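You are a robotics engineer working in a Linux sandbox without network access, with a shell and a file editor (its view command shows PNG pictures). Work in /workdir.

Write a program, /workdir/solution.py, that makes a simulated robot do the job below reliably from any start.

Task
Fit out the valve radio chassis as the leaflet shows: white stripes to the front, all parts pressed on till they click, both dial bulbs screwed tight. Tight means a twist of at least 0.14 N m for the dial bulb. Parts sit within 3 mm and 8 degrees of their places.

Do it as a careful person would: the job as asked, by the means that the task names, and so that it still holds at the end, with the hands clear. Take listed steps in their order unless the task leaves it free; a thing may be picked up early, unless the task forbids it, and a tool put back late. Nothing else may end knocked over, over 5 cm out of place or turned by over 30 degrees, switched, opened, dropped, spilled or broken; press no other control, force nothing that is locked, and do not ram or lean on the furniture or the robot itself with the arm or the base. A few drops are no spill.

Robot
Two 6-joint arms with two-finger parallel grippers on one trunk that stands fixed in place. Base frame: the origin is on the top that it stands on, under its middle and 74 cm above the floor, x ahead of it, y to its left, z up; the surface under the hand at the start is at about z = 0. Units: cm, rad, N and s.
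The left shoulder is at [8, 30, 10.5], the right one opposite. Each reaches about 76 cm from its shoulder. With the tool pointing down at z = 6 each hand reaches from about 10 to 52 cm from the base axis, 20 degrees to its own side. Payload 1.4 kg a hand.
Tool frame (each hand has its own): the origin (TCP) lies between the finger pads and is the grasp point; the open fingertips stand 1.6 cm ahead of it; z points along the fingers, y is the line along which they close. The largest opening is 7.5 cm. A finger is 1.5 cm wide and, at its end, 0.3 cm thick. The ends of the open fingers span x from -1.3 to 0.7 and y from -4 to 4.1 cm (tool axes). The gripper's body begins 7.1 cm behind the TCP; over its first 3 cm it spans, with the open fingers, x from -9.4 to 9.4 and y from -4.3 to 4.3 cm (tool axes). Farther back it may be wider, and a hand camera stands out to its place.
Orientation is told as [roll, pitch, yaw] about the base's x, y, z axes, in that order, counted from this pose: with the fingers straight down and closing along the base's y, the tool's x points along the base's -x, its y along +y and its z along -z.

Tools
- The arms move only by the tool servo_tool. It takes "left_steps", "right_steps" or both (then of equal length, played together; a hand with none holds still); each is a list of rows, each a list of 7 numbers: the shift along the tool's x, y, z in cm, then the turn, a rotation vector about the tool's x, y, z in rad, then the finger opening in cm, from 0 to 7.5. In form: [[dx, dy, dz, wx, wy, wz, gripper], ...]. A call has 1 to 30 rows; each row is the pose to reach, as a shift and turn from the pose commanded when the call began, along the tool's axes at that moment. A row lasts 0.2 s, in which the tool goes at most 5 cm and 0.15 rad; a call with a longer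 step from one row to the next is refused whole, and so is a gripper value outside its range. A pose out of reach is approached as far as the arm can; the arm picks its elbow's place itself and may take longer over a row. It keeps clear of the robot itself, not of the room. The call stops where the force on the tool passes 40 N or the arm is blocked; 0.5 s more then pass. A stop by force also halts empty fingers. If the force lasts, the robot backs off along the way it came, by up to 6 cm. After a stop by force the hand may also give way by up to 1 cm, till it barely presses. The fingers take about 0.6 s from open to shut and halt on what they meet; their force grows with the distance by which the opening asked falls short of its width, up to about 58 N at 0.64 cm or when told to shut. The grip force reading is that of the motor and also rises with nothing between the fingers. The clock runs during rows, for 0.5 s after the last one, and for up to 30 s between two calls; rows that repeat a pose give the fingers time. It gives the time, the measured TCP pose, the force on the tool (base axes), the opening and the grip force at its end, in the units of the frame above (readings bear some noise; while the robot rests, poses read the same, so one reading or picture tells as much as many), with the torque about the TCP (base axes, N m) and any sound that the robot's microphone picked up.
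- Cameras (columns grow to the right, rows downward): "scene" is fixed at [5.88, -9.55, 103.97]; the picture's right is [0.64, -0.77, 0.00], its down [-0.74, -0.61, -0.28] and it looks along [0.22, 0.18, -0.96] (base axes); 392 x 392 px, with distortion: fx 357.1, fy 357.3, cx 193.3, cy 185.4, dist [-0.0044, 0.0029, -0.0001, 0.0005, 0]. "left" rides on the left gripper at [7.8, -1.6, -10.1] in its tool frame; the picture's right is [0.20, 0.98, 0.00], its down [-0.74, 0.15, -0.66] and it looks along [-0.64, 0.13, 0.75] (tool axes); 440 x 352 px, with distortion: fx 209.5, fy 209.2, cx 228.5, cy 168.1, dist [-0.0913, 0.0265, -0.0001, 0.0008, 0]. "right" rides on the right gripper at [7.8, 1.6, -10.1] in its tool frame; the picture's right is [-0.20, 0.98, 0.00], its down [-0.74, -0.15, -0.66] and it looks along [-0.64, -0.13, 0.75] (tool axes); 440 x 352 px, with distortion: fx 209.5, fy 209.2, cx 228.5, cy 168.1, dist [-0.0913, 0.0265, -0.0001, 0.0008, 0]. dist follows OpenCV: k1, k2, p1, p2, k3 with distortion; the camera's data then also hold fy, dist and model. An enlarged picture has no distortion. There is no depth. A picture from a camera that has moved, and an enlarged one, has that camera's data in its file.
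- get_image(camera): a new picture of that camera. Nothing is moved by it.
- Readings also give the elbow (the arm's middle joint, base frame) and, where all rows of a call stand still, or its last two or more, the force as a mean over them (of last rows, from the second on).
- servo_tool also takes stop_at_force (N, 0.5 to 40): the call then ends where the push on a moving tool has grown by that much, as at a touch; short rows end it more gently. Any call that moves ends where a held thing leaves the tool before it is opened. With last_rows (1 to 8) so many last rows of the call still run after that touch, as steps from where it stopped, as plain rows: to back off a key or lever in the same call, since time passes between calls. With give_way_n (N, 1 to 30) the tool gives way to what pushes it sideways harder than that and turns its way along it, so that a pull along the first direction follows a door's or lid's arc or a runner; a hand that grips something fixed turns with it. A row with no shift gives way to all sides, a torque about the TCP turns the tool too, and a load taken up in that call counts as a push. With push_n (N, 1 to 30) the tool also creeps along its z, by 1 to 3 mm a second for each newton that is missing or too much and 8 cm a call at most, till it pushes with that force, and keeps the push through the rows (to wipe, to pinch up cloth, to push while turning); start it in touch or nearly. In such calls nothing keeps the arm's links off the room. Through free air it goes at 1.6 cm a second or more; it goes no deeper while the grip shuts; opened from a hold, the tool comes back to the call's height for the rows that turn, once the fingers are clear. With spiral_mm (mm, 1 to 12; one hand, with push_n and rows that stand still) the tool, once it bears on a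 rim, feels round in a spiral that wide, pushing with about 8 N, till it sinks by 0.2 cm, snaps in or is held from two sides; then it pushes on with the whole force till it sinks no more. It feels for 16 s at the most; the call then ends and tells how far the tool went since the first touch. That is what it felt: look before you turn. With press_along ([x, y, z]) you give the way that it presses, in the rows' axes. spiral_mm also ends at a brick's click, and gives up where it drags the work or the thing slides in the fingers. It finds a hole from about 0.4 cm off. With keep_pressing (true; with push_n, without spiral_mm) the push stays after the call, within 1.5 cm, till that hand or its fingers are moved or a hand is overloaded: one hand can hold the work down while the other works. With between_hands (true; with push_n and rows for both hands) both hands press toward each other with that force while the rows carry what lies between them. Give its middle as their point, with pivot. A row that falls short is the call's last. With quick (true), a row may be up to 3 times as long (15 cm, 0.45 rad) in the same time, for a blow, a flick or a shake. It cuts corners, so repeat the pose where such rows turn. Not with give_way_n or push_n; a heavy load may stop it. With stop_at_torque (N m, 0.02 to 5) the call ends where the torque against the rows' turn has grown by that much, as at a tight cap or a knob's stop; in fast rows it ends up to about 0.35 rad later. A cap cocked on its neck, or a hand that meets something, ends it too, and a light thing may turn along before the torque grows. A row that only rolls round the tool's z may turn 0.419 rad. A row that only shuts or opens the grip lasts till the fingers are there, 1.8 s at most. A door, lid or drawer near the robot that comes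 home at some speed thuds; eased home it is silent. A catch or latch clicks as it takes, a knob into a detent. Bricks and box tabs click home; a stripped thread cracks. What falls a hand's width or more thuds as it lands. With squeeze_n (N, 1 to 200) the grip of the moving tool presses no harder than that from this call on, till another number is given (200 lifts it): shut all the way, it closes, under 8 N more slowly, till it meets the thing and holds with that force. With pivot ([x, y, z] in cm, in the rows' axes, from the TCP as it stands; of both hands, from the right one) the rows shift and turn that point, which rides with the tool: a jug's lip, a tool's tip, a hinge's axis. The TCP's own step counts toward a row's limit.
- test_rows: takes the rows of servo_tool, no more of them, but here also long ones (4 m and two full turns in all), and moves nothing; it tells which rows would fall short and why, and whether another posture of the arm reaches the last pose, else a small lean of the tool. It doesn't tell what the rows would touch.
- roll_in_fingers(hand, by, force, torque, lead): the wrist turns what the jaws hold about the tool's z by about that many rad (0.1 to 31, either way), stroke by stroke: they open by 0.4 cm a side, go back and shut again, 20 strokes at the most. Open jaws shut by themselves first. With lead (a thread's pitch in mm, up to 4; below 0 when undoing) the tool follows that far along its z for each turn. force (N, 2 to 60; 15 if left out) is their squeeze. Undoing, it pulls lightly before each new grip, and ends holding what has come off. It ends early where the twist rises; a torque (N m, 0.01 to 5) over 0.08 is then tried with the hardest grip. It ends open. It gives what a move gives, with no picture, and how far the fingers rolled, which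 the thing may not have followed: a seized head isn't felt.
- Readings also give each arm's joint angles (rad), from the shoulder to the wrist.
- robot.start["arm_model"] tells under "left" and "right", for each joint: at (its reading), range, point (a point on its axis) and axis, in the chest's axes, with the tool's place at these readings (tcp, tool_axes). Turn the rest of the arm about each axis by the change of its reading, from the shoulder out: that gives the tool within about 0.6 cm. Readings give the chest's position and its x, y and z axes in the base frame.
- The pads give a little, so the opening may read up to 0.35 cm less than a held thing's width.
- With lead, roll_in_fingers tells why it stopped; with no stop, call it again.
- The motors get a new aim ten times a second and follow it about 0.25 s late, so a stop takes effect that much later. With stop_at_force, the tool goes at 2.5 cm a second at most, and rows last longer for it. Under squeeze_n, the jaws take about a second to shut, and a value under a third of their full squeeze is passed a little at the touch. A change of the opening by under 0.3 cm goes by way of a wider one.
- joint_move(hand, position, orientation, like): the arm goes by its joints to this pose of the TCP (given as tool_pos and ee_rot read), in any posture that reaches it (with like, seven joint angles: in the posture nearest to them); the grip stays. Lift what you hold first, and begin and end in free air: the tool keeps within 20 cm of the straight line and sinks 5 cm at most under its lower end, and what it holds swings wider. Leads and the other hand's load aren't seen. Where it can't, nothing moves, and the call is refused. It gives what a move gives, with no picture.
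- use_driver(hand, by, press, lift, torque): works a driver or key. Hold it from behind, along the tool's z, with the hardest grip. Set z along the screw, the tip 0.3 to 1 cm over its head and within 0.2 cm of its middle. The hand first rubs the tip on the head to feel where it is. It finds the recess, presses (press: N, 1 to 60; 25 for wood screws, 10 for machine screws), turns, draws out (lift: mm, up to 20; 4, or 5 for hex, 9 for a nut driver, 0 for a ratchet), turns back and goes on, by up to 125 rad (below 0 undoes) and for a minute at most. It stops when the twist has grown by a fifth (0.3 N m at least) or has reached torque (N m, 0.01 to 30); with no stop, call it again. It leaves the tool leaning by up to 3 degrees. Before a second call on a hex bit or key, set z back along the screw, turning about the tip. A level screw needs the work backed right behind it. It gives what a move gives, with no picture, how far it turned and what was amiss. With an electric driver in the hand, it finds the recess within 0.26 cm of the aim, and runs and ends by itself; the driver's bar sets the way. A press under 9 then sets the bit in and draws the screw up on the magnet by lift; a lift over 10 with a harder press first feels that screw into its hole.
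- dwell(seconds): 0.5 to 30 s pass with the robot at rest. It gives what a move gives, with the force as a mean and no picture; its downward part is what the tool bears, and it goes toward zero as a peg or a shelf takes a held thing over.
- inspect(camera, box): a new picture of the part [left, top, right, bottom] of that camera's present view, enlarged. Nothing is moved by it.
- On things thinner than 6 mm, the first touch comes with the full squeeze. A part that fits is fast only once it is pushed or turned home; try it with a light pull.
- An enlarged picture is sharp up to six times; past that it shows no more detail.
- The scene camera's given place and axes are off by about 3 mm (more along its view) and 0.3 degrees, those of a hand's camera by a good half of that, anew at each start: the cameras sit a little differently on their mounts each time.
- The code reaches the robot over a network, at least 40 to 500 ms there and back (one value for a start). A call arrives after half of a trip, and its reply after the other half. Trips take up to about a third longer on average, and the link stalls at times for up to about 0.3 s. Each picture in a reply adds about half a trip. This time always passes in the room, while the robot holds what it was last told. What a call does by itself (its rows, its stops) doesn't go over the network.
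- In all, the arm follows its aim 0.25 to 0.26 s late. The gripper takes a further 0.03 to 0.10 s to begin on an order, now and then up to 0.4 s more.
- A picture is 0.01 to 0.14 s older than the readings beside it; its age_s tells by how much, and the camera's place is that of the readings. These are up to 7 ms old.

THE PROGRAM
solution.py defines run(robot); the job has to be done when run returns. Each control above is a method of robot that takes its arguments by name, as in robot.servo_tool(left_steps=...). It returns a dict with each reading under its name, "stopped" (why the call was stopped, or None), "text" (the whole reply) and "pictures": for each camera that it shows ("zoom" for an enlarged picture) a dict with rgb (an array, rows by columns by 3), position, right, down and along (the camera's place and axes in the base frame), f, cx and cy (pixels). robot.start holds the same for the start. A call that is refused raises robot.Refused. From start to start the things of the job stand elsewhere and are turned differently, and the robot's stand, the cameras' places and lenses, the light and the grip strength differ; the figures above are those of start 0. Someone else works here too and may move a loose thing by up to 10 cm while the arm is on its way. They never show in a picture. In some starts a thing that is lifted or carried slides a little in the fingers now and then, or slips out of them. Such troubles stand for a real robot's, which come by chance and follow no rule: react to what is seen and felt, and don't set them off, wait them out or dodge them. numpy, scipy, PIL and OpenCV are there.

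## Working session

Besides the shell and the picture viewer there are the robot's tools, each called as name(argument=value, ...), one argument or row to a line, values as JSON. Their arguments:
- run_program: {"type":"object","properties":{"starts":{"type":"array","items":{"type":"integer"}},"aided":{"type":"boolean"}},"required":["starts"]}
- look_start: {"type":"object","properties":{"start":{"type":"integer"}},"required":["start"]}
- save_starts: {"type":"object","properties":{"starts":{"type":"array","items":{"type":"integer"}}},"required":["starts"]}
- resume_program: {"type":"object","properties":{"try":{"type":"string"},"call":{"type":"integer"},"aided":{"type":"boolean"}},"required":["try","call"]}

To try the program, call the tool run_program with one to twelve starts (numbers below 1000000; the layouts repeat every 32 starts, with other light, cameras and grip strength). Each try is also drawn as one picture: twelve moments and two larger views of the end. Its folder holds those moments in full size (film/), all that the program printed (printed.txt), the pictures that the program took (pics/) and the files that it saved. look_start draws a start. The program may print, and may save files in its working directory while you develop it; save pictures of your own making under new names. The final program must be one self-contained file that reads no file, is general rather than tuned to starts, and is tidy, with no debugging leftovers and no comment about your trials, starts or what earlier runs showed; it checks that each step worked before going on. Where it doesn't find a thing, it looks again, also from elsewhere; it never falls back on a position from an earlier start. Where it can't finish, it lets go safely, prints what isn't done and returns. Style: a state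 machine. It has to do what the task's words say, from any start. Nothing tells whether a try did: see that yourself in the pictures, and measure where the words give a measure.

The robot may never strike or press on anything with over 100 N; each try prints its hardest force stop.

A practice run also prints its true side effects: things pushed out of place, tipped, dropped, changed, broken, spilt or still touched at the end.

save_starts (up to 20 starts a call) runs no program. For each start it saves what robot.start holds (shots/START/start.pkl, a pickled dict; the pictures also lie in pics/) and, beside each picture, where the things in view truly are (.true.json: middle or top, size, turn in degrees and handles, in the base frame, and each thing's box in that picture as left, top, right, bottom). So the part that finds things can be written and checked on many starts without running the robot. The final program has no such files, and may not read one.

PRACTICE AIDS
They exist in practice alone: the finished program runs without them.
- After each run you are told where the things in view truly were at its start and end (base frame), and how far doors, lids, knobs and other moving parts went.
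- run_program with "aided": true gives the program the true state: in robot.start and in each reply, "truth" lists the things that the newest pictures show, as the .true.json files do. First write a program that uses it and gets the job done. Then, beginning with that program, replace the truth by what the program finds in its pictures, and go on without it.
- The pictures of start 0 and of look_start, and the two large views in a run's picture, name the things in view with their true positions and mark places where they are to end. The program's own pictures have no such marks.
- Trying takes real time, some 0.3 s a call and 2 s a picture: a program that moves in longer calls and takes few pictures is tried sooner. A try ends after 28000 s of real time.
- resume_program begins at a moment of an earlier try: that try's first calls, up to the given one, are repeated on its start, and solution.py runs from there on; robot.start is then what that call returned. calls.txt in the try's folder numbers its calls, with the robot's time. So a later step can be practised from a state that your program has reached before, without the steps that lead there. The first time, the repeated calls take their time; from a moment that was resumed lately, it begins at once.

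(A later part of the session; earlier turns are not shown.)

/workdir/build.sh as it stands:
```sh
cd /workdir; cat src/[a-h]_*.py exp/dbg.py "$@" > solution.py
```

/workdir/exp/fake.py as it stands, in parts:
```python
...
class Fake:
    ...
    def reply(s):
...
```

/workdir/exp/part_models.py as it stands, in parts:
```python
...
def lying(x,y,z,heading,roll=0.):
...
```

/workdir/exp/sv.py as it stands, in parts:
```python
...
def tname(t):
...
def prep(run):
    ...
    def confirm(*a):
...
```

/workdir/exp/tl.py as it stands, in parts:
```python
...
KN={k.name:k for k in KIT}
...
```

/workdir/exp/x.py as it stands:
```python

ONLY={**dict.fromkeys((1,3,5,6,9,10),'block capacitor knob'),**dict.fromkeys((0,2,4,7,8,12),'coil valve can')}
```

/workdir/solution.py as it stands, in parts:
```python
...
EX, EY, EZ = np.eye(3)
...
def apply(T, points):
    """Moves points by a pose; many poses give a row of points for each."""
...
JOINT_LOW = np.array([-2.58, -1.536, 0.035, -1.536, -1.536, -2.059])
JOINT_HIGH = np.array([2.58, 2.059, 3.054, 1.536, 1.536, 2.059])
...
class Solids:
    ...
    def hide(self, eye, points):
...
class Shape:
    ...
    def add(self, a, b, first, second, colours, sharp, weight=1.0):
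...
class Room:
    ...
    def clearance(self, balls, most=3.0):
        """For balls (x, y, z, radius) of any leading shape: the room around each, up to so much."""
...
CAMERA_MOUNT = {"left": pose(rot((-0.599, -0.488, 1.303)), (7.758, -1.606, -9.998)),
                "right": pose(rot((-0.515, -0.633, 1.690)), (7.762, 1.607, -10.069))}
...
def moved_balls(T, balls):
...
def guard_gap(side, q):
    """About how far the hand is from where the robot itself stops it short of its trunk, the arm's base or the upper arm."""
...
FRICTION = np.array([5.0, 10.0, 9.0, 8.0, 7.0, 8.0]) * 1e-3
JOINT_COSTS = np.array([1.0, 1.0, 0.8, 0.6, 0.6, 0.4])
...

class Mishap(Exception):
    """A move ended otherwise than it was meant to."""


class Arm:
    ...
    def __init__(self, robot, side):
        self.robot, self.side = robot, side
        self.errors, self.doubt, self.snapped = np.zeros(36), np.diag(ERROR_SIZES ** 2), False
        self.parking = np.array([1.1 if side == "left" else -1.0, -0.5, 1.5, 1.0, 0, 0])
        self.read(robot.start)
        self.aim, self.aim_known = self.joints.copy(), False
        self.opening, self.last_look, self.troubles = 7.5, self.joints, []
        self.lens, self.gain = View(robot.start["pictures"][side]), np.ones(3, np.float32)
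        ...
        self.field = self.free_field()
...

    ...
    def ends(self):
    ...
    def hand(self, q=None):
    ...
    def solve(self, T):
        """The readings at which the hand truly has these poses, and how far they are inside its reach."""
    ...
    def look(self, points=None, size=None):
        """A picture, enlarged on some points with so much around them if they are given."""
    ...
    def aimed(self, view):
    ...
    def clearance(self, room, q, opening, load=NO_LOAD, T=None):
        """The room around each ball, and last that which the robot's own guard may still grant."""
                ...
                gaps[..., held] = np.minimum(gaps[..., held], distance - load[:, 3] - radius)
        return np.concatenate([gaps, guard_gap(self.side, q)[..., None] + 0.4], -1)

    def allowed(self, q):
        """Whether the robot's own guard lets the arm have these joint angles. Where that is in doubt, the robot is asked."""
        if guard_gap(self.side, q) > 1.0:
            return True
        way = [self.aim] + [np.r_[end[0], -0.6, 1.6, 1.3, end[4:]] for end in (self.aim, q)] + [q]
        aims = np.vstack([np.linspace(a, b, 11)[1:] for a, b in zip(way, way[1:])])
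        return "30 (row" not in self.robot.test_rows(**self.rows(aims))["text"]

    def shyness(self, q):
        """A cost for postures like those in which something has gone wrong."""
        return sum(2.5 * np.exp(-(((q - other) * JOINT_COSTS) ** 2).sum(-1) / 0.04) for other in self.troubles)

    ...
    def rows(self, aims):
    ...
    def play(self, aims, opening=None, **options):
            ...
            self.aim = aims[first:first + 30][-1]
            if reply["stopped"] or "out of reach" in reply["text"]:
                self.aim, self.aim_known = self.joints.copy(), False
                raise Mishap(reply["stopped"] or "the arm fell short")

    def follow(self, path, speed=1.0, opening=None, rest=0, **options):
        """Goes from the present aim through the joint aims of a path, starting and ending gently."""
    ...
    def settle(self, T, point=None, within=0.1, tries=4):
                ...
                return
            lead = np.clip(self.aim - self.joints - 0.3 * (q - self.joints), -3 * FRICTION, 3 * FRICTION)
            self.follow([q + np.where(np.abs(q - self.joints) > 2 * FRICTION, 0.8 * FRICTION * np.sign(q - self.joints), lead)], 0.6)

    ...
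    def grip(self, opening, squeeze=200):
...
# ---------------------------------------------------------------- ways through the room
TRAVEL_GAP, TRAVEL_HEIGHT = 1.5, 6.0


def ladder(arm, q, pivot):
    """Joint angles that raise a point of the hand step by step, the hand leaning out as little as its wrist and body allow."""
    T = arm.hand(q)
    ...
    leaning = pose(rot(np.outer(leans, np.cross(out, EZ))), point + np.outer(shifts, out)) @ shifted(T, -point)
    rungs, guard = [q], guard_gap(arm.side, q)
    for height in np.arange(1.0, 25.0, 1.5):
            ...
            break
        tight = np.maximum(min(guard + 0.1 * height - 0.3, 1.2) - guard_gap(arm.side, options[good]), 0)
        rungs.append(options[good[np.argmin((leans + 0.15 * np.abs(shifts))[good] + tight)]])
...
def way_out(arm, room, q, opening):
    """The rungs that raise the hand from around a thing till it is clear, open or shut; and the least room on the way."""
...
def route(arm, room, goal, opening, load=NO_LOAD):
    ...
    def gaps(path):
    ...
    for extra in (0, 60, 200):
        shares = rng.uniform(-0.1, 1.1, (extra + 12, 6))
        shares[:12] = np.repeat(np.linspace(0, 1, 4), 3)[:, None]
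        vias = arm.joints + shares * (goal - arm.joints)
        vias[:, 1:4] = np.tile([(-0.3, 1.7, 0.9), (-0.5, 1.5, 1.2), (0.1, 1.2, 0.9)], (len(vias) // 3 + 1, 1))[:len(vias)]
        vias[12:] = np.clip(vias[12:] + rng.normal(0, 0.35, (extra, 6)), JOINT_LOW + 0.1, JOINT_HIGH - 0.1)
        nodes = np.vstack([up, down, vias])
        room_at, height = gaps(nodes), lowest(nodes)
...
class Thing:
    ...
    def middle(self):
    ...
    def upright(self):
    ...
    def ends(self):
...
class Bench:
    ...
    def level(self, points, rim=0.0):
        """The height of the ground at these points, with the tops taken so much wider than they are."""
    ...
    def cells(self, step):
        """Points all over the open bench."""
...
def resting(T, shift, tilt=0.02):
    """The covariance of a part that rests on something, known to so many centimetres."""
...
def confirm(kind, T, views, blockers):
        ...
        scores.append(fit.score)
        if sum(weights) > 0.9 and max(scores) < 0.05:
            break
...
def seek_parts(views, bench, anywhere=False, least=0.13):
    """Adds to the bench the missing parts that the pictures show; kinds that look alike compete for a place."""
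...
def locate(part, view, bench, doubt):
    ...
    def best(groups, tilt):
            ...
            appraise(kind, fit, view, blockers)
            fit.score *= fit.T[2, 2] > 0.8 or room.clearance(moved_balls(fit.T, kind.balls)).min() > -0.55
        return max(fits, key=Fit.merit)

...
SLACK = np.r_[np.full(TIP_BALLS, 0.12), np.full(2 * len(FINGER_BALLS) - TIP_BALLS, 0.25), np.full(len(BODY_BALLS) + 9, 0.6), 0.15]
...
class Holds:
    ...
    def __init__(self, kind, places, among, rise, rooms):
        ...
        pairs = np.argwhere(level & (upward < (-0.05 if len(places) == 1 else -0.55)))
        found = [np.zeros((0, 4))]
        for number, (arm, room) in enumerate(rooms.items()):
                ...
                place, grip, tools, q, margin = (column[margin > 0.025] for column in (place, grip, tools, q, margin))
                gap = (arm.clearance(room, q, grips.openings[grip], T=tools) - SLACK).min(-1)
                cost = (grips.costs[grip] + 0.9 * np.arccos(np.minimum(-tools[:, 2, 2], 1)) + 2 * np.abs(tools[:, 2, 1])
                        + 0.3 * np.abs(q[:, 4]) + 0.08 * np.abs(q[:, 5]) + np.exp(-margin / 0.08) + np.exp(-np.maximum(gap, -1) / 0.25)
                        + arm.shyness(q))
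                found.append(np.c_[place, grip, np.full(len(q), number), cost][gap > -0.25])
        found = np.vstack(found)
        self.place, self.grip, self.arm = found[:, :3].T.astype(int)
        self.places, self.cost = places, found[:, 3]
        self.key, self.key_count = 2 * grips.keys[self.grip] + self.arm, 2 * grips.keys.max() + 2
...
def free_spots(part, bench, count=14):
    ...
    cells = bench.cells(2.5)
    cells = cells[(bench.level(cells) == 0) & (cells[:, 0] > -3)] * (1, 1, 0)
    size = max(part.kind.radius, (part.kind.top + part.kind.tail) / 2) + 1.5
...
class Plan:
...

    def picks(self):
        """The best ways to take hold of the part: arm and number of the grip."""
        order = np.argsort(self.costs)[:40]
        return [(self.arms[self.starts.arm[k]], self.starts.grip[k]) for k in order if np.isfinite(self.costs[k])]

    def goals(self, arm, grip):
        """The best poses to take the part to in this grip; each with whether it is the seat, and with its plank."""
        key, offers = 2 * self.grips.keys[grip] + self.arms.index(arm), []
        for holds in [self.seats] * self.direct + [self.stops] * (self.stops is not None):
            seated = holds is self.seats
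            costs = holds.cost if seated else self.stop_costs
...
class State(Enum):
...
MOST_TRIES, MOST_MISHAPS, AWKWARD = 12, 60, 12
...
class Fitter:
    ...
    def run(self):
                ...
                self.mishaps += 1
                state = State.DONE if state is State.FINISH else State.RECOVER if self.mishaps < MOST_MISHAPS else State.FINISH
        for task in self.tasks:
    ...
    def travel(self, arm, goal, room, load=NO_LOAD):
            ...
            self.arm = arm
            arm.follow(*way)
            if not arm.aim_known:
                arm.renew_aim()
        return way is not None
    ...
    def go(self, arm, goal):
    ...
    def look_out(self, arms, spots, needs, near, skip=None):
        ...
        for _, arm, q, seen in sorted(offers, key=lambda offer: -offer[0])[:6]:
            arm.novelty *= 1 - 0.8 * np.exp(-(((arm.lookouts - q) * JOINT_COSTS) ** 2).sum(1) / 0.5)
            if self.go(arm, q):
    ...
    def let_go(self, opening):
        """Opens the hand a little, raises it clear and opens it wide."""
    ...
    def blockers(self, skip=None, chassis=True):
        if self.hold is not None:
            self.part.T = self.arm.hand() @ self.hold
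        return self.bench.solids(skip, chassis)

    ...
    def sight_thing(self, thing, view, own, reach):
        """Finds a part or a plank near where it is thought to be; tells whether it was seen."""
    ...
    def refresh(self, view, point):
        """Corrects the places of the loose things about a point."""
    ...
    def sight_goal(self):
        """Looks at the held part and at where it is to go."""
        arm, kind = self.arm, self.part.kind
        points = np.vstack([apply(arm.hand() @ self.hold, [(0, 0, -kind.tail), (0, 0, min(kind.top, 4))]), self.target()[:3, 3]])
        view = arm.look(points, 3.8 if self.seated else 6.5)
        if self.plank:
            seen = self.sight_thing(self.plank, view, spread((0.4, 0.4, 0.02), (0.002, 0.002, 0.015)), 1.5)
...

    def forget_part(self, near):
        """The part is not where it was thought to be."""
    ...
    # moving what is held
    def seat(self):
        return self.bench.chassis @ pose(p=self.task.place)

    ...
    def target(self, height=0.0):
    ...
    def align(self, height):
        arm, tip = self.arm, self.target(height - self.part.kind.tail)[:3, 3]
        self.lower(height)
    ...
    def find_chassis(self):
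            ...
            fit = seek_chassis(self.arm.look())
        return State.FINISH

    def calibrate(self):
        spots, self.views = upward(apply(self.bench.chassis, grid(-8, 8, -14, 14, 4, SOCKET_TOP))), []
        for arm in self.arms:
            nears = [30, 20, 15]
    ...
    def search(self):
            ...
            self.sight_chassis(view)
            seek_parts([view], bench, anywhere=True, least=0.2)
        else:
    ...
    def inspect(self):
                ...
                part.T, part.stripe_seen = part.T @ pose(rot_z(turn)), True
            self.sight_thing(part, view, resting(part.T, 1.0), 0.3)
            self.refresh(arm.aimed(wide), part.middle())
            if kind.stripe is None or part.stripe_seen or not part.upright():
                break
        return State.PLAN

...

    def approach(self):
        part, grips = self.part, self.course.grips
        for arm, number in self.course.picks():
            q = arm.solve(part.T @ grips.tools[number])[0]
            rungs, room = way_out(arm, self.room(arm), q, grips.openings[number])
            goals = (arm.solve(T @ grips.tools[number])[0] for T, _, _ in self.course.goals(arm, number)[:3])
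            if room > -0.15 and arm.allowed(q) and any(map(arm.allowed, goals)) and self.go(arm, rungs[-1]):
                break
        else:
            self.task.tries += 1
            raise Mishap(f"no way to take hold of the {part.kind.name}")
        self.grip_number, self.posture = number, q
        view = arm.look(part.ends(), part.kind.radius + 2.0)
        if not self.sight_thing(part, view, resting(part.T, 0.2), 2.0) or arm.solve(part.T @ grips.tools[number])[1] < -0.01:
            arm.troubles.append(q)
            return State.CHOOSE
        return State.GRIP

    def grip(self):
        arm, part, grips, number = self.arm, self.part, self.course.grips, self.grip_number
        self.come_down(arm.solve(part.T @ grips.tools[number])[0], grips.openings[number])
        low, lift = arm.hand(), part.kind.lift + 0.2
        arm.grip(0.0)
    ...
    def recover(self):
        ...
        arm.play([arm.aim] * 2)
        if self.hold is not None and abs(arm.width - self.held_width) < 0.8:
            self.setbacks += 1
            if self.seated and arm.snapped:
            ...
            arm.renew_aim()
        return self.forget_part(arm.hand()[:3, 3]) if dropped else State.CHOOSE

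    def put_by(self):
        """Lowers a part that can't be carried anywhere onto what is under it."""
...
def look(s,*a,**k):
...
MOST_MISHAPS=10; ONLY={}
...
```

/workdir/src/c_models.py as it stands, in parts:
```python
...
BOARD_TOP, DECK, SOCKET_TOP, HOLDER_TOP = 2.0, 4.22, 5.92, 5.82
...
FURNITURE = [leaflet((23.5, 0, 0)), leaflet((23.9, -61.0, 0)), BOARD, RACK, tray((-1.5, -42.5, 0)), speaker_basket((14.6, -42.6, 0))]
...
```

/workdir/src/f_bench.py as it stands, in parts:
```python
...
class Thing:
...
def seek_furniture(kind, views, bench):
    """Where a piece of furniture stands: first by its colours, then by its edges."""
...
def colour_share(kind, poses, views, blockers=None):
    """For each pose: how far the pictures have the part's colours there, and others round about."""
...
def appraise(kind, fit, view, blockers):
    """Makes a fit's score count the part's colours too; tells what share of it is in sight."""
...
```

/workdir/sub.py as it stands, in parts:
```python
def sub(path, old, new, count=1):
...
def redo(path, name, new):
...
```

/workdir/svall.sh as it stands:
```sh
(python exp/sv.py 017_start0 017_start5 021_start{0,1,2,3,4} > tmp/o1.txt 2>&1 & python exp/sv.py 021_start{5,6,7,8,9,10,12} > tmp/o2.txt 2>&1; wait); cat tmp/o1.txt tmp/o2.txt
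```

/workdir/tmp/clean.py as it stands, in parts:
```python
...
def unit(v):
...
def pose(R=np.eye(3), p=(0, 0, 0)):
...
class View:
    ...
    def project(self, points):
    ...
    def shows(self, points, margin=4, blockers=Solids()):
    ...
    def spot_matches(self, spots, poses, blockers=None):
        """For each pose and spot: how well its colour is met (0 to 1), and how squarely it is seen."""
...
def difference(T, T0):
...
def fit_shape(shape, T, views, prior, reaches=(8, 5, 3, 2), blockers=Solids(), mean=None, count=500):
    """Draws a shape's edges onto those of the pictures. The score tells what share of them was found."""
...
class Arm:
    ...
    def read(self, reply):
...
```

```bash
cd /workdir && cp -r src src_bak3 && cat > tmp/e1.py <<'EOF'
from sub import *
# 1 align
sub('h','arm, tip = self.arm, self.target(height - self.part.kind.tail)[:3, 3]','arm, tip = self.arm, apply(self.target(height), -self.part.kind.tail * EZ)')
sub('h','seek_parts([view], bench, anywhere=True, least=0.2)','seek_parts([view], bench, anywhere=True)')
# 2 locate
sub('f','''            fit.score *= fit.T[2, 2] > 0.8 or room.clearance(moved_balls(fit.T, kind.balls)).min() > -0.55
''','''            if fit.T[2, 2] < 0.8 and room.clearance(np.r_[apply(fit.T, kind.top / 2 * EZ), kind.lying[2, 3]]) < -0.45:
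                fit.score *= 0.6
''')
# 3 confirm
sub('f','if sum(weights) > 0.9 and max(scores) < 0.05:','if sum(weights) > 1.4 and max(scores) < 0.05:')
# 5 route
sub('e','''        shares = rng.uniform(-0.1, 1.1, (extra + 12, 6))
        shares[:12] = np.repeat(np.linspace(0, 1, 4), 3)[:, None]
        vias = arm.joints + shares * (goal - arm.joints)
        vias[:, 1:4] = np.tile([(-0.3, 1.7, 0.9), (-0.5, 1.5, 1.2), (0.1, 1.2, 0.9)], (len(vias) // 3 + 1, 1))[:len(vias)]
        vias[12:] = np.clip(vias[12:] + rng.normal(0, 0.35, (extra, 6)), JOINT_LOW + 0.1, JOINT_HIGH - 0.1)
''','''        shares = np.repeat(np.linspace(0, 1, 5), len(RAISED))[:, None] * np.ones(6)
        vias = arm.joints + np.vstack([shares, rng.uniform(-0.1, 1.1, (extra, 6))]) * (goal - arm.joints)
        vias[:, 1:4] = np.resize(RAISED, (len(vias), 3))
        vias[len(shares):] = np.clip(vias[len(shares):] + rng.normal(0, 0.35, (extra, 6)), JOINT_LOW + 0.1, JOINT_HIGH - 0.1)
''')
sub('e','''TRAVEL_GAP, TRAVEL_HEIGHT = 1.5, 6.0
''','''TRAVEL_GAP, TRAVEL_HEIGHT = 1.5, 6.0
# Shoulder, elbow and wrist pitch of postures in which an arm swings over the bench.
RAISED = [(-0.3, 1.7, 0.9), (-0.5, 1.5, 1.2), (0.1, 1.2, 0.9), (-0.65, 1.85, 1.4)]
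''')
# 6 guard
sub('e','rungs, guard = [q], guard_gap(arm.side, q)','rungs, guard = [q], max(arm.guard(q), 0.3)')
sub('e','tight = np.maximum(min(guard + 0.1 * height - 0.3, 1.2) - guard_gap(arm.side, options[good]), 0)','tight = np.maximum(min(guard + 0.15 * height - 0.3, 1.6) - arm.guard(options[good]), 0)')
sub('d','''        return np.concatenate([gaps, guard_gap(self.side, q)[..., None] + 0.4], -1)
''','''        return np.concatenate([gaps, self.guard(q)[..., None] + 0.2], -1)

    def guard(self, q):
        """How far the hand is from where the robot stops it, less about the postures that the robot has barred."""
        errors = [(max(guard_gap(self.side, other), 0) + 0.4) * kinship(q, other, 0.25) for other in self.barred]
        return guard_gap(self.side, q) - np.max(errors, 0, initial=0)
''')
redo('d','allowed','''
    def allowed(self, q):
        """Whether the robot's own guard lets the arm have these joint angles. Where that is in doubt, the robot is asked."""
        if not -0.2 < self.guard(q) < 2.0:
            return self.guard(q) > 0
        way = [self.aim] + [np.r_[end[0], -0.6, 1.6, 1.3, end[4:]] for end in (self.aim, q)] + [q]
        aims = np.vstack([np.linspace(a, b, 11)[1:] for a, b in zip(way, way[1:])])
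        barred = "30 (row" in self.robot.test_rows(**self.rows(aims))["text"]
        self.barred += [q] * barred
        return not barred
''')
sub('d','return sum(2.5 * np.exp(-(((q - other) * JOINT_COSTS) ** 2).sum(-1) / 0.04) for other in self.troubles)','return sum(2.5 * kinship(q, other, 0.2) for other in self.troubles)')
sub('d','''class Mishap(Exception):''','''def kinship(q, other, width):
    """How alike postures are, from 0 to 1."""
    return np.exp(-(((q - other) * JOINT_COSTS / width) ** 2).sum(-1))


class Mishap(Exception):''')
sub('h','arm.novelty *= 1 - 0.8 * np.exp(-(((arm.lookouts - q) * JOINT_COSTS) ** 2).sum(1) / 0.5)','arm.novelty *= 1 - 0.8 * kinship(arm.lookouts, q, 0.7)')
sub('d','self.opening, self.last_look, self.troubles = 7.5, self.joints, []','self.opening, self.last_look, self.troubles, self.barred = 7.5, self.joints, [], []')
sub('d','''            if reply["stopped"] or "out of reach" in reply["text"]:
                self.aim, self.aim_known = self.joints.copy(), False
''','''            self.aim_known &= bool(guard_gap(self.side, aims[first:first + 30]).min() > 2.0)
            if reply["stopped"] or "out of reach" in reply["text"]:
                self.barred += [self.joints] * ("out of reach" in reply["text"] and bool(guard_gap(self.side, self.joints) < 3))
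                self.aim, self.aim_known = self.joints.copy(), False
''')
sub('d','''            lead = np.clip(self.aim - self.joints - 0.3''','''            if not self.aim_known:
                self.aim = self.joints + np.clip(self.aim - self.joints, -2 * FRICTION, 2 * FRICTION)
            lead = np.clip(self.aim - self.joints - 0.3''')
sub('h','''            arm.follow(*way)
            if not arm.aim_known:
''','''            arm.follow(*way)
            if not arm.aim_known or np.abs(arm.aim - arm.joints).max() > 0.028:
''')
sub('g','''                gap = (arm.clearance(room, q, grips.openings[grip], T=tools) - SLACK).min(-1)
''','''                gaps = arm.clearance(room, q, grips.openings[grip], T=tools) - SLACK
                gap = gaps.min(-1)
''')
sub('g','''                        + arm.shyness(q))
                found.append(np.c_[place, grip, np.full(len(q), number), cost][gap > -0.25])''','''                        + 4 * np.exp(-np.maximum(gaps[:, -1], -1) / 0.6) + arm.shyness(q))
                found.append(np.c_[place, grip, np.full(len(q), number), cost, q][gap > -0.25])''')
sub('g','found = [np.zeros((0, 4))]','found = [np.zeros((0, 10))]')
sub('g','self.places, self.cost = places, found[:, 3]','self.places, self.cost, self.q = places, found[:, 3], found[:, 4:]')
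sub('g','cells = cells[(bench.level(cells) == 0) & (cells[:, 0] > -3)] * (1, 1, 0)','cells = cells[(bench.level(cells) == 0) & (cells[:, 0] > -3) & (np.linalg.norm(cells, axis=1) > 12)] * (1, 1, 0)')
redo('g','picks','''
    def picks(self):
        """The best ways to take hold of the part, unlike one another: arm and number of the grip."""
        starts, costs = self.starts, self.costs.copy()
        for _ in range(min(np.isfinite(costs).sum(), 30)):
            k = np.argmin(costs)
            yield self.arms[starts.arm[k]], starts.grip[k]
            costs += 0.7 * kinship(starts.q, starts.q[k], 0.3) * (starts.arm == starts.arm[k])
            costs[k] = np.inf
''')
# 8 mishaps
sub('h','state = State.DONE if state is State.FINISH else State.RECOVER if self.mishaps < MOST_MISHAPS else State.FINISH',
 'state = State.DONE if state is State.FINISH else State.RECOVER if self.mishaps < MOST_MISHAPS + 5 else State.FINISH')
sub('h','''        else:
            return State.FINISH
        if task is not self.task:''','''        else:
            return State.FINISH
        if self.mishaps >= MOST_MISHAPS:
            return State.FINISH
        if task is not self.task:''')
sub('h','''        if self.hold is not None:
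            self.put_by()
''','''        if self.holding():
            self.put_by()
        elif self.arm.opening < 7.4:
            self.let_go(max(self.arm.width + 0.6, 2.6))
''')
sub('h','''        if self.hold is not None and abs(arm.width - self.held_width) < 0.8:
''','''        if self.holding():
''')
sub('h','''    def seat(self):
''','''    def holding(self):
        return self.hold is not None and abs(self.arm.width - self.held_width) < 0.8

    def seat(self):
''')
sub('h','''        arm, kind = self.arm, self.part.kind
        points = np.vstack([apply(arm.hand() @ self.hold''','''        arm, kind = self.arm, self.part.kind
        if not self.holding():
            raise Mishap(f"the {kind.name} has slipped out")
        points = np.vstack([apply(arm.hand() @ self.hold''')
sub('h','''        return self.forget_part(arm.hand()[:3, 3]) if dropped else State.CHOOSE
''','''        if dropped:
            self.bench.dropped.add(self.part.kind)
            return self.forget_part(arm.hand()[:3, 3])
        return State.CHOOSE
''')
# inspect
sub('h','''            self.sight_thing(part, view, resting(part.T, 1.0), 0.3)
            self.refresh(arm.aimed(wide), part.middle())
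            if kind.stripe is None or part.stripe_seen or not part.upright():
                break
''','''            if self.sight_thing(part, view, resting(part.T, 1.0), 0.3):
                self.refresh(arm.aimed(wide), part.middle())
                if kind.stripe is None or part.stripe_seen or not part.upright():
                    break
''')
# 4 approach
redo('h','approach','''
    def approach(self):
        part, grips = self.part, self.course.grips
        for arm, number in self.course.picks():
            q = arm.solve(part.T @ grips.tools[number])[0]
            rungs, room = way_out(arm, self.room(arm), q, grips.openings[number])
            rungs = ladder(arm, q, np.zeros(3))[len(rungs) - 1:][:5]
            shown = self.shown(arm, rungs, part)
            goals = (arm.solve(T @ grips.tools[number])[0] for T, _, _ in self.course.goals(arm, number)[:3])
            if room > -0.15 and shown.max() > 0.4 and arm.allowed(q) and any(map(arm.allowed, goals)):
                if self.go(arm, rungs[np.argmax(shown - 0.08 * np.arange(len(rungs)))]):
                    break
        else:
            self.task.tries += 1
            raise Mishap(f"no way to take hold of the {part.kind.name}")
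        self.grip_number, self.posture = number, q
        view = arm.look(part.ends(), part.kind.radius + 2.0)
        if not self.sight_thing(part, view, resting(part.T, 0.2), 2.0) or arm.solve(part.T @ grips.tools[number])[1] < -0.01:
            arm.troubles.append(q)
            return State.CHOOSE
        return State.GRIP
''')
sub('h','''    def forget_part(self, near):''','''    def shown(self, arm, postures, part):
        """What share of a part its neighbours leave in the camera's sight from each posture."""
        points, solids = apply(part.T, part.kind.shape.spots[:, :3]), self.bench.solids(part)
        points[:, 2] = np.maximum(points[:, 2], part.middle()[2])
        return np.array([1 - solids.hide(eye, points).mean() for eye in (arm.hand(postures) @ CAMERA_MOUNT[arm.side])[:, :3, 3]])

    def forget_part(self, near):''')
EOF
PYTHONPATH=. python tmp/e1.py && sh build.sh exp/x.py && python lint.py solution.py; grep -n "out of reach" runs/021_start3/out.txt | head -3 | cut -c1-400
```

```text
undefined set()
unknown attrs set()
unused ['__add__', '__getattr__', 'apart', 'approach', 'calibrate', 'carry', 'check', 'choose', 'find_chassis', 'finish', 'insert', 'plan', 'press', 'recover', 'release', 'screw', 'search', 'set_down', 'survey']
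long lines [681, 901, 1567, 2381, 2386, 2393, 2394, 2401, 2410, 2429, 2430, 2434, 2435, 2442, 2451, 2460]
267:      ! 505.0 ["right hand out of reach, approached as far as the arm can: row 5 (row 5: the arm would meet the robot's body; short by 2.1 cm and 0.035 rad)"]
270:      ! 507.2 ["right hand out of reach, approached as far as the arm can: row 2 (row 2: the arm would meet the robot's body; short by 0.4 cm and 0.0 rad)"]
273:      ! 509.1 ["right hand out of reach, approached as far as the arm can: row 1 (row 1: the arm would meet the robot's body; short by 0.3 cm and 0.0 rad)"]
```

```bash
cd /workdir && cat > tmp/e2.py <<'EOF'
from sub import *
sub('d','''self.barred += [self.joints] * ("out of reach" in reply["text"] and bool(guard_gap(self.side, self.joints) < 3))''','''self.barred += [self.joints] * ("would meet" in reply["text"])''')
EOF
PYTHONPATH=. python tmp/e2.py; cat > exp/t70.py <<'EOF'
__name__='x'
exec(open('/workdir/exp/sv.py').read())
for run in sys.argv[1:]:
    L,b,V,truth=prep(run); b.furniture=[]
    for k in FURNITURE: b.furniture.append(Thing(k,seek_furniture(k,V,b)))
    bl=b.solids()
    for t in truth:
        if 'knob' in tname(t):
            kind=KN[tname(t)]; T=pose(p=np.r_[t['centre'][:2],BOARD_TOP]); print(run,kind.name,T[:3,3].round(1),'share %.2f'%colour_share(kind,T[None],V,bl)[0],'confirm %.2f'%confirm(kind,T,V,bl).score)
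            for v in V:
                if v.shows(apply(T,kind.middle)[None],12,bl)[0]:
                    f=fit_shape(kind.shape,T,[v],resting(T,.7),(8,5,3,2),bl,count=150); s=f.score; m,w=v.spot_matches(kind.shape.spots,f.T[None],bl); appraise(kind,f,v,bl)
                    px=v.project(apply(f.T,(0,0,1.9)))[0].astype(int)
                    print('    d %.0f up %.2f edge %.2f -> %.2f band %.2f/%.1f lid %.2f/%.1f'%(np.linalg.norm(v.camera[:3,3]-T[:3,3]),unit(v.camera[:3,3]-T[:3,3])[2],s,f.score,(m*w)[0,:10].sum()/(w[0,:10].sum()+1e-3),w[0,:10].sum(),m[0,10:].mean(),w[0,10:].sum()),v.rgb[px[1],px[0]],difference(f.T,T)[:2].round(1))
EOF
python exp/t70.py 021_start2 021_start5 2>&1 | cut -c1-150
```

```text
021_start2 brown knob [35.1 19.2  2. ] share 0.46 confirm 0.44
    d 37 up 0.84 edge 0.74 -> 0.74 band 0.83/1.5 lid 0.83/4.2 [81 57 44] [-0.6  0. ]
    d 33 up 0.93 edge 0.76 -> 0.76 band 0.81/0.8 lid 0.87/4.6 [97 77 67] [-0.5  0. ]
    d 48 up 0.70 edge 0.73 -> 0.64 band 0.78/2.1 lid 0.66/3.4 [72 46 33] [-0.8 -0.1]
    d 28 up 0.99 edge 0.68 -> 0.06 band 0.00/0.0 lid 0.07/5.0 [232 221 213] [-0.6  0. ]
    d 35 up 0.73 edge 0.81 -> 0.71 band 0.93/2.0 lid 0.57/3.5 [93 71 59] [-0.6  0.1]
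    d 39 up 0.93 edge 0.77 -> 0.64 band 0.46/0.9 lid 0.71/4.6 [100  74  63] [-0.5 -0. ]
    d 46 up 0.74 edge 0.74 -> 0.68 band 0.80/2.0 lid 0.70/3.6 [86 56 43] [-0.6  0. ]
021_start2 black knob [45.5 12.6  2. ] share 0.50 confirm 0.55
    d 43 up 0.72 edge 0.73 -> 0.44 band 0.03/1.7 lid 0.71/3.5 [66 64 59] [-0.5 -0. ]
    d 49 up 0.69 edge 0.67 -> 0.46 band 0.34/2.1 lid 0.68/3.4 [46 44 40] [-0.8 -0.1]
    d 30 up 0.95 edge 0.68 -> 0.66 band 0.00/0.5 lid 0.87/4.7 [78 72 69] [-0.6 -0.1]
    d 33 up 0.79 edge 0.66 -> 0.66 band 0.58/1.7 lid 0.93/3.8 [44 41 36] [-0.5  0. ]
    d 45 up 0.80 edge 0.64 -> 0.51 band 0.04/1.5 lid 0.87/4.0 [58 53 49] [-0.5 -0.1]
    d 51 up 0.66 edge 0.68 -> 0.51 band 0.11/2.2 lid 0.95/3.2 [54 50 45] [-0.5 -0.1]
```

```bash
cd /workdir && bash svall.sh 2>&1 | cut -c1-420
```

```text
  moved [('leaflet', array([-0.01, -0.97, -0.  ])), ('tray', array([-0.46, -0.02, -0.01]))] 10s
017_start0 27s brokno 0.66 redval 0.50 blaval 0.40 redval 0.38 ?creblo_ 0.50 scrcan 0.49 ?orablo_ 0.47 diabul 0.32 scrcan 0.46 ?blakno 0.46 scrcan 0.43 cap_ 0.43 golval 0.26 brokno 0.38 yelcoi 0.37 cap_ 0.35 diabul 0.20 purcoi 0.34 grecoi 0.34 cleval 0.43  MISSING []
  moved [('rack', array([ 5.46, -0.04, -0.  ]))] 9s
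017_start5 32s blaval 0.45 ?creblo_ 0.59 redval 0.42 redval 0.40 diabul 0.36 cleval 0.35 ?blakno 0.49 scrcan 0.47 scrcan 0.46 yelcoi 0.44 ?orablo_ 0.43 ?brokno 0.42 ?brokno 0.41 cap_ 0.39 golval 0.24 scrcan 0.37 cap_ 0.35 diabul 0.17 purcoi 0.28 grecoi 0.26  MISSING []
  moved [] 9s
021_start0 30s blaval 0.55 redval 0.46 scrcan 0.51 scrcan 0.49 redval 0.34 ?creblo_ 0.49 cap_ 0.47 brokno 0.46 golval 0.26 yelcoi 0.40 scrcan 0.39 cap_ 0.39 brokno 0.39 ?blakno 0.35 purcoi 0.34 cleval 0.40 diabul 0.17 grecoi 0.28 ?orablo_ 0.27 diabul 0.11  MISSING []
  moved [] 8s
021_start1 21s brokno 0.61 redval 0.44 diabul 0.43 brokno 0.58 diabul 0.43 ?creblo_ 0.58 blaval 0.41 scrcan 0.56 blakno 0.51 redval 0.36 scrcan 0.50 golval 0.30 ?orablo_ 0.42 grecoi 0.41 scrcan 0.41 cap_ 0.39 cap_ 0.39 yelcoi 0.38 purcoi 0.34 cleval 0.41  MISSING []
  moved [] 7s
021_start2 21s redval 0.51 blaval 0.50 cleval 0.50 redval 0.48 ?brokno 0.62 scrcan 0.58 diabul 0.42 blakno 0.55 diabul 0.38 golval 0.37 scrcan 0.51 cap_ 0.48 ?orablo_ 0.47 purcoi 0.45 scrcan 0.45 brokno 0.43 cap_ 0.43 yelcoi 0.41 ?creblo_ 0.37 grecoi 0.34  MISSING []
  moved [] 9s
021_start3 39s ?brokno 0.64 redval 0.44 redval 0.43 ?blakno 0.53 blaval 0.35 ?orablo_ 0.49 diabul 0.31 golval 0.31 ?brokno 0.45 diabul 0.30 cleval 0.29 cap_ 0.39 yelcoi 0.38 scrcan 0.38 scrcan 0.38 grecoi 0.35 scrcan 0.35 ?creblo_ 0.36 cap_ 0.32 purcoi 0.30  MISSING []
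  moved [] 9s
021_start4 34s redval 0.52 redval 0.45 ?brokno 0.55 scrcan 0.54 blaval 0.39 ?blakno 0.51 ?creblo_ 0.50 diabul 0.34 scrcan 0.47 yelcoi 0.47 cap_ 0.46 scrcan 0.45 ?brokno 0.44 diabul 0.27 golval 0.26 grecoi 0.35 cleval 0.44 !!cap_ 0.35 [49. 36.] purcoi 0.30 ?orablo_ 0.26  MISSING []
  moved [('rack', array([ 5.43, -0.03,  0.  ]))] 10s
021_start5 38s redval 0.53 blaval 0.48 ?blakno 0.59 redval 0.41 ?orablo_ 0.50 yelcoi 0.49 scrcan 0.48 scrcan 0.47 ?creblo_ 0.47 diabul 0.30 cap_ 0.44 diabul 0.27 golval 0.26 ?brokno 0.39 scrcan 0.39 cleval 0.43 cap_ 0.37 ?brokno 0.32 purcoi 0.32 grecoi 0.23  MISSING []
  moved [] 7s
021_start6 30s redval 0.51 diabul 0.50 redval 0.48 brokno 0.63 blaval 0.43 blakno 0.57 scrcan 0.57 scrcan 0.56 ?creblo_ 0.53 diabul 0.37 golval 0.35 cap_ 0.50 scrcan 0.50 yelcoi 0.44 cap_ 0.44 brokno 0.38 orablo_ 0.38 cleval 0.40 purcoi 0.33 grecoi 0.28  MISSING []
  moved [] 7s
021_start7 33s redval 0.56 blaval 0.49 brokno 0.58 redval 0.41 ?blakno 0.53 cleval 0.32 diabul 0.31 scrcan 0.46 cap_ 0.43 scrcan 0.40 diabul 0.24 cap_ 0.39 brokno 0.37 ?creblo_ 0.35 ?orablo_ 0.35 golval 0.18 purcoi 0.33 yelcoi 0.30 scrcan 0.27 grecoi_ 0.16  MISSING []
  moved [] 8s
021_start8 34s redval 0.54 blaval 0.52 redval 0.52 ?brokno 0.59 ?brokno 0.58 diabul 0.42 scrcan 0.53 diabul 0.36 ?blakno 0.49 scrcan 0.47 ?orablo_ 0.44 yelcoi 0.43 golval 0.26 cap_ 0.41 scrcan 0.40 cap_ 0.35 cleval 0.37 ?creblo_ 0.35 grecoi 0.31 purcoi 0.30  MISSING []
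  moved [('leaflet', array([-0.01, -8.11,  0.  ]))] 9s
021_start9 27s redval 0.52 ?brokno 0.66 blaval 0.49 redval 0.47 ?orablo_ 0.54 ?blakno 0.52 scrcan 0.51 golval 0.33 scrcan 0.47 cap_ 0.47 yelcoi 0.46 cap_ 0.45 scrcan 0.40 ?creblo_ 0.37 purcoi 0.36 cleval 0.35 grecoi 0.33 diabul 0.08 ?brokno 0.20 diabul 0.03  MISSING []
  moved [] 9s
021_start10 30s redval 0.52 ?brokno 0.64 brokno 0.55 ?blakno 0.54 scrcan 0.53 ?orablo_ 0.53 redval 0.37 diabul 0.36 scrcan 0.51 golval 0.33 diabul 0.32 blaval 0.31 cap_ 0.46 yelcoi 0.42 scrcan 0.39 ?creblo_ 0.37 cap_ 0.37 cleval 0.38 purcoi 0.29 grecoi 0.23  MISSING []
  moved [('leaflet', array([ 0.11, -0.5 , -0.01]))] 8s
021_start12 22s ?brokno 0.66 redval 0.41 ?creblo_ 0.55 diabul 0.36 blaval 0.31 ?orablo_ 0.46 redval 0.31 scrcan 0.45 scrcan 0.44 cap_ 0.44 scrcan 0.44 diabul 0.28 yelcoi 0.43 ?brokno 0.43 golval 0.22 ?blakno 0.35 purcoi 0.34 cleval 0.48 cap_ 0.32 grecoi 0.31  MISSING []
```

```bash
cd /workdir && cat > exp/x.py <<'EOF'

ONLY=dict.fromkeys(range(100),'block capacitor bulb')
EOF
sh build.sh exp/x.py && python lint.py solution.py | head -2
```

```text
undefined set()
unknown attrs set()
```

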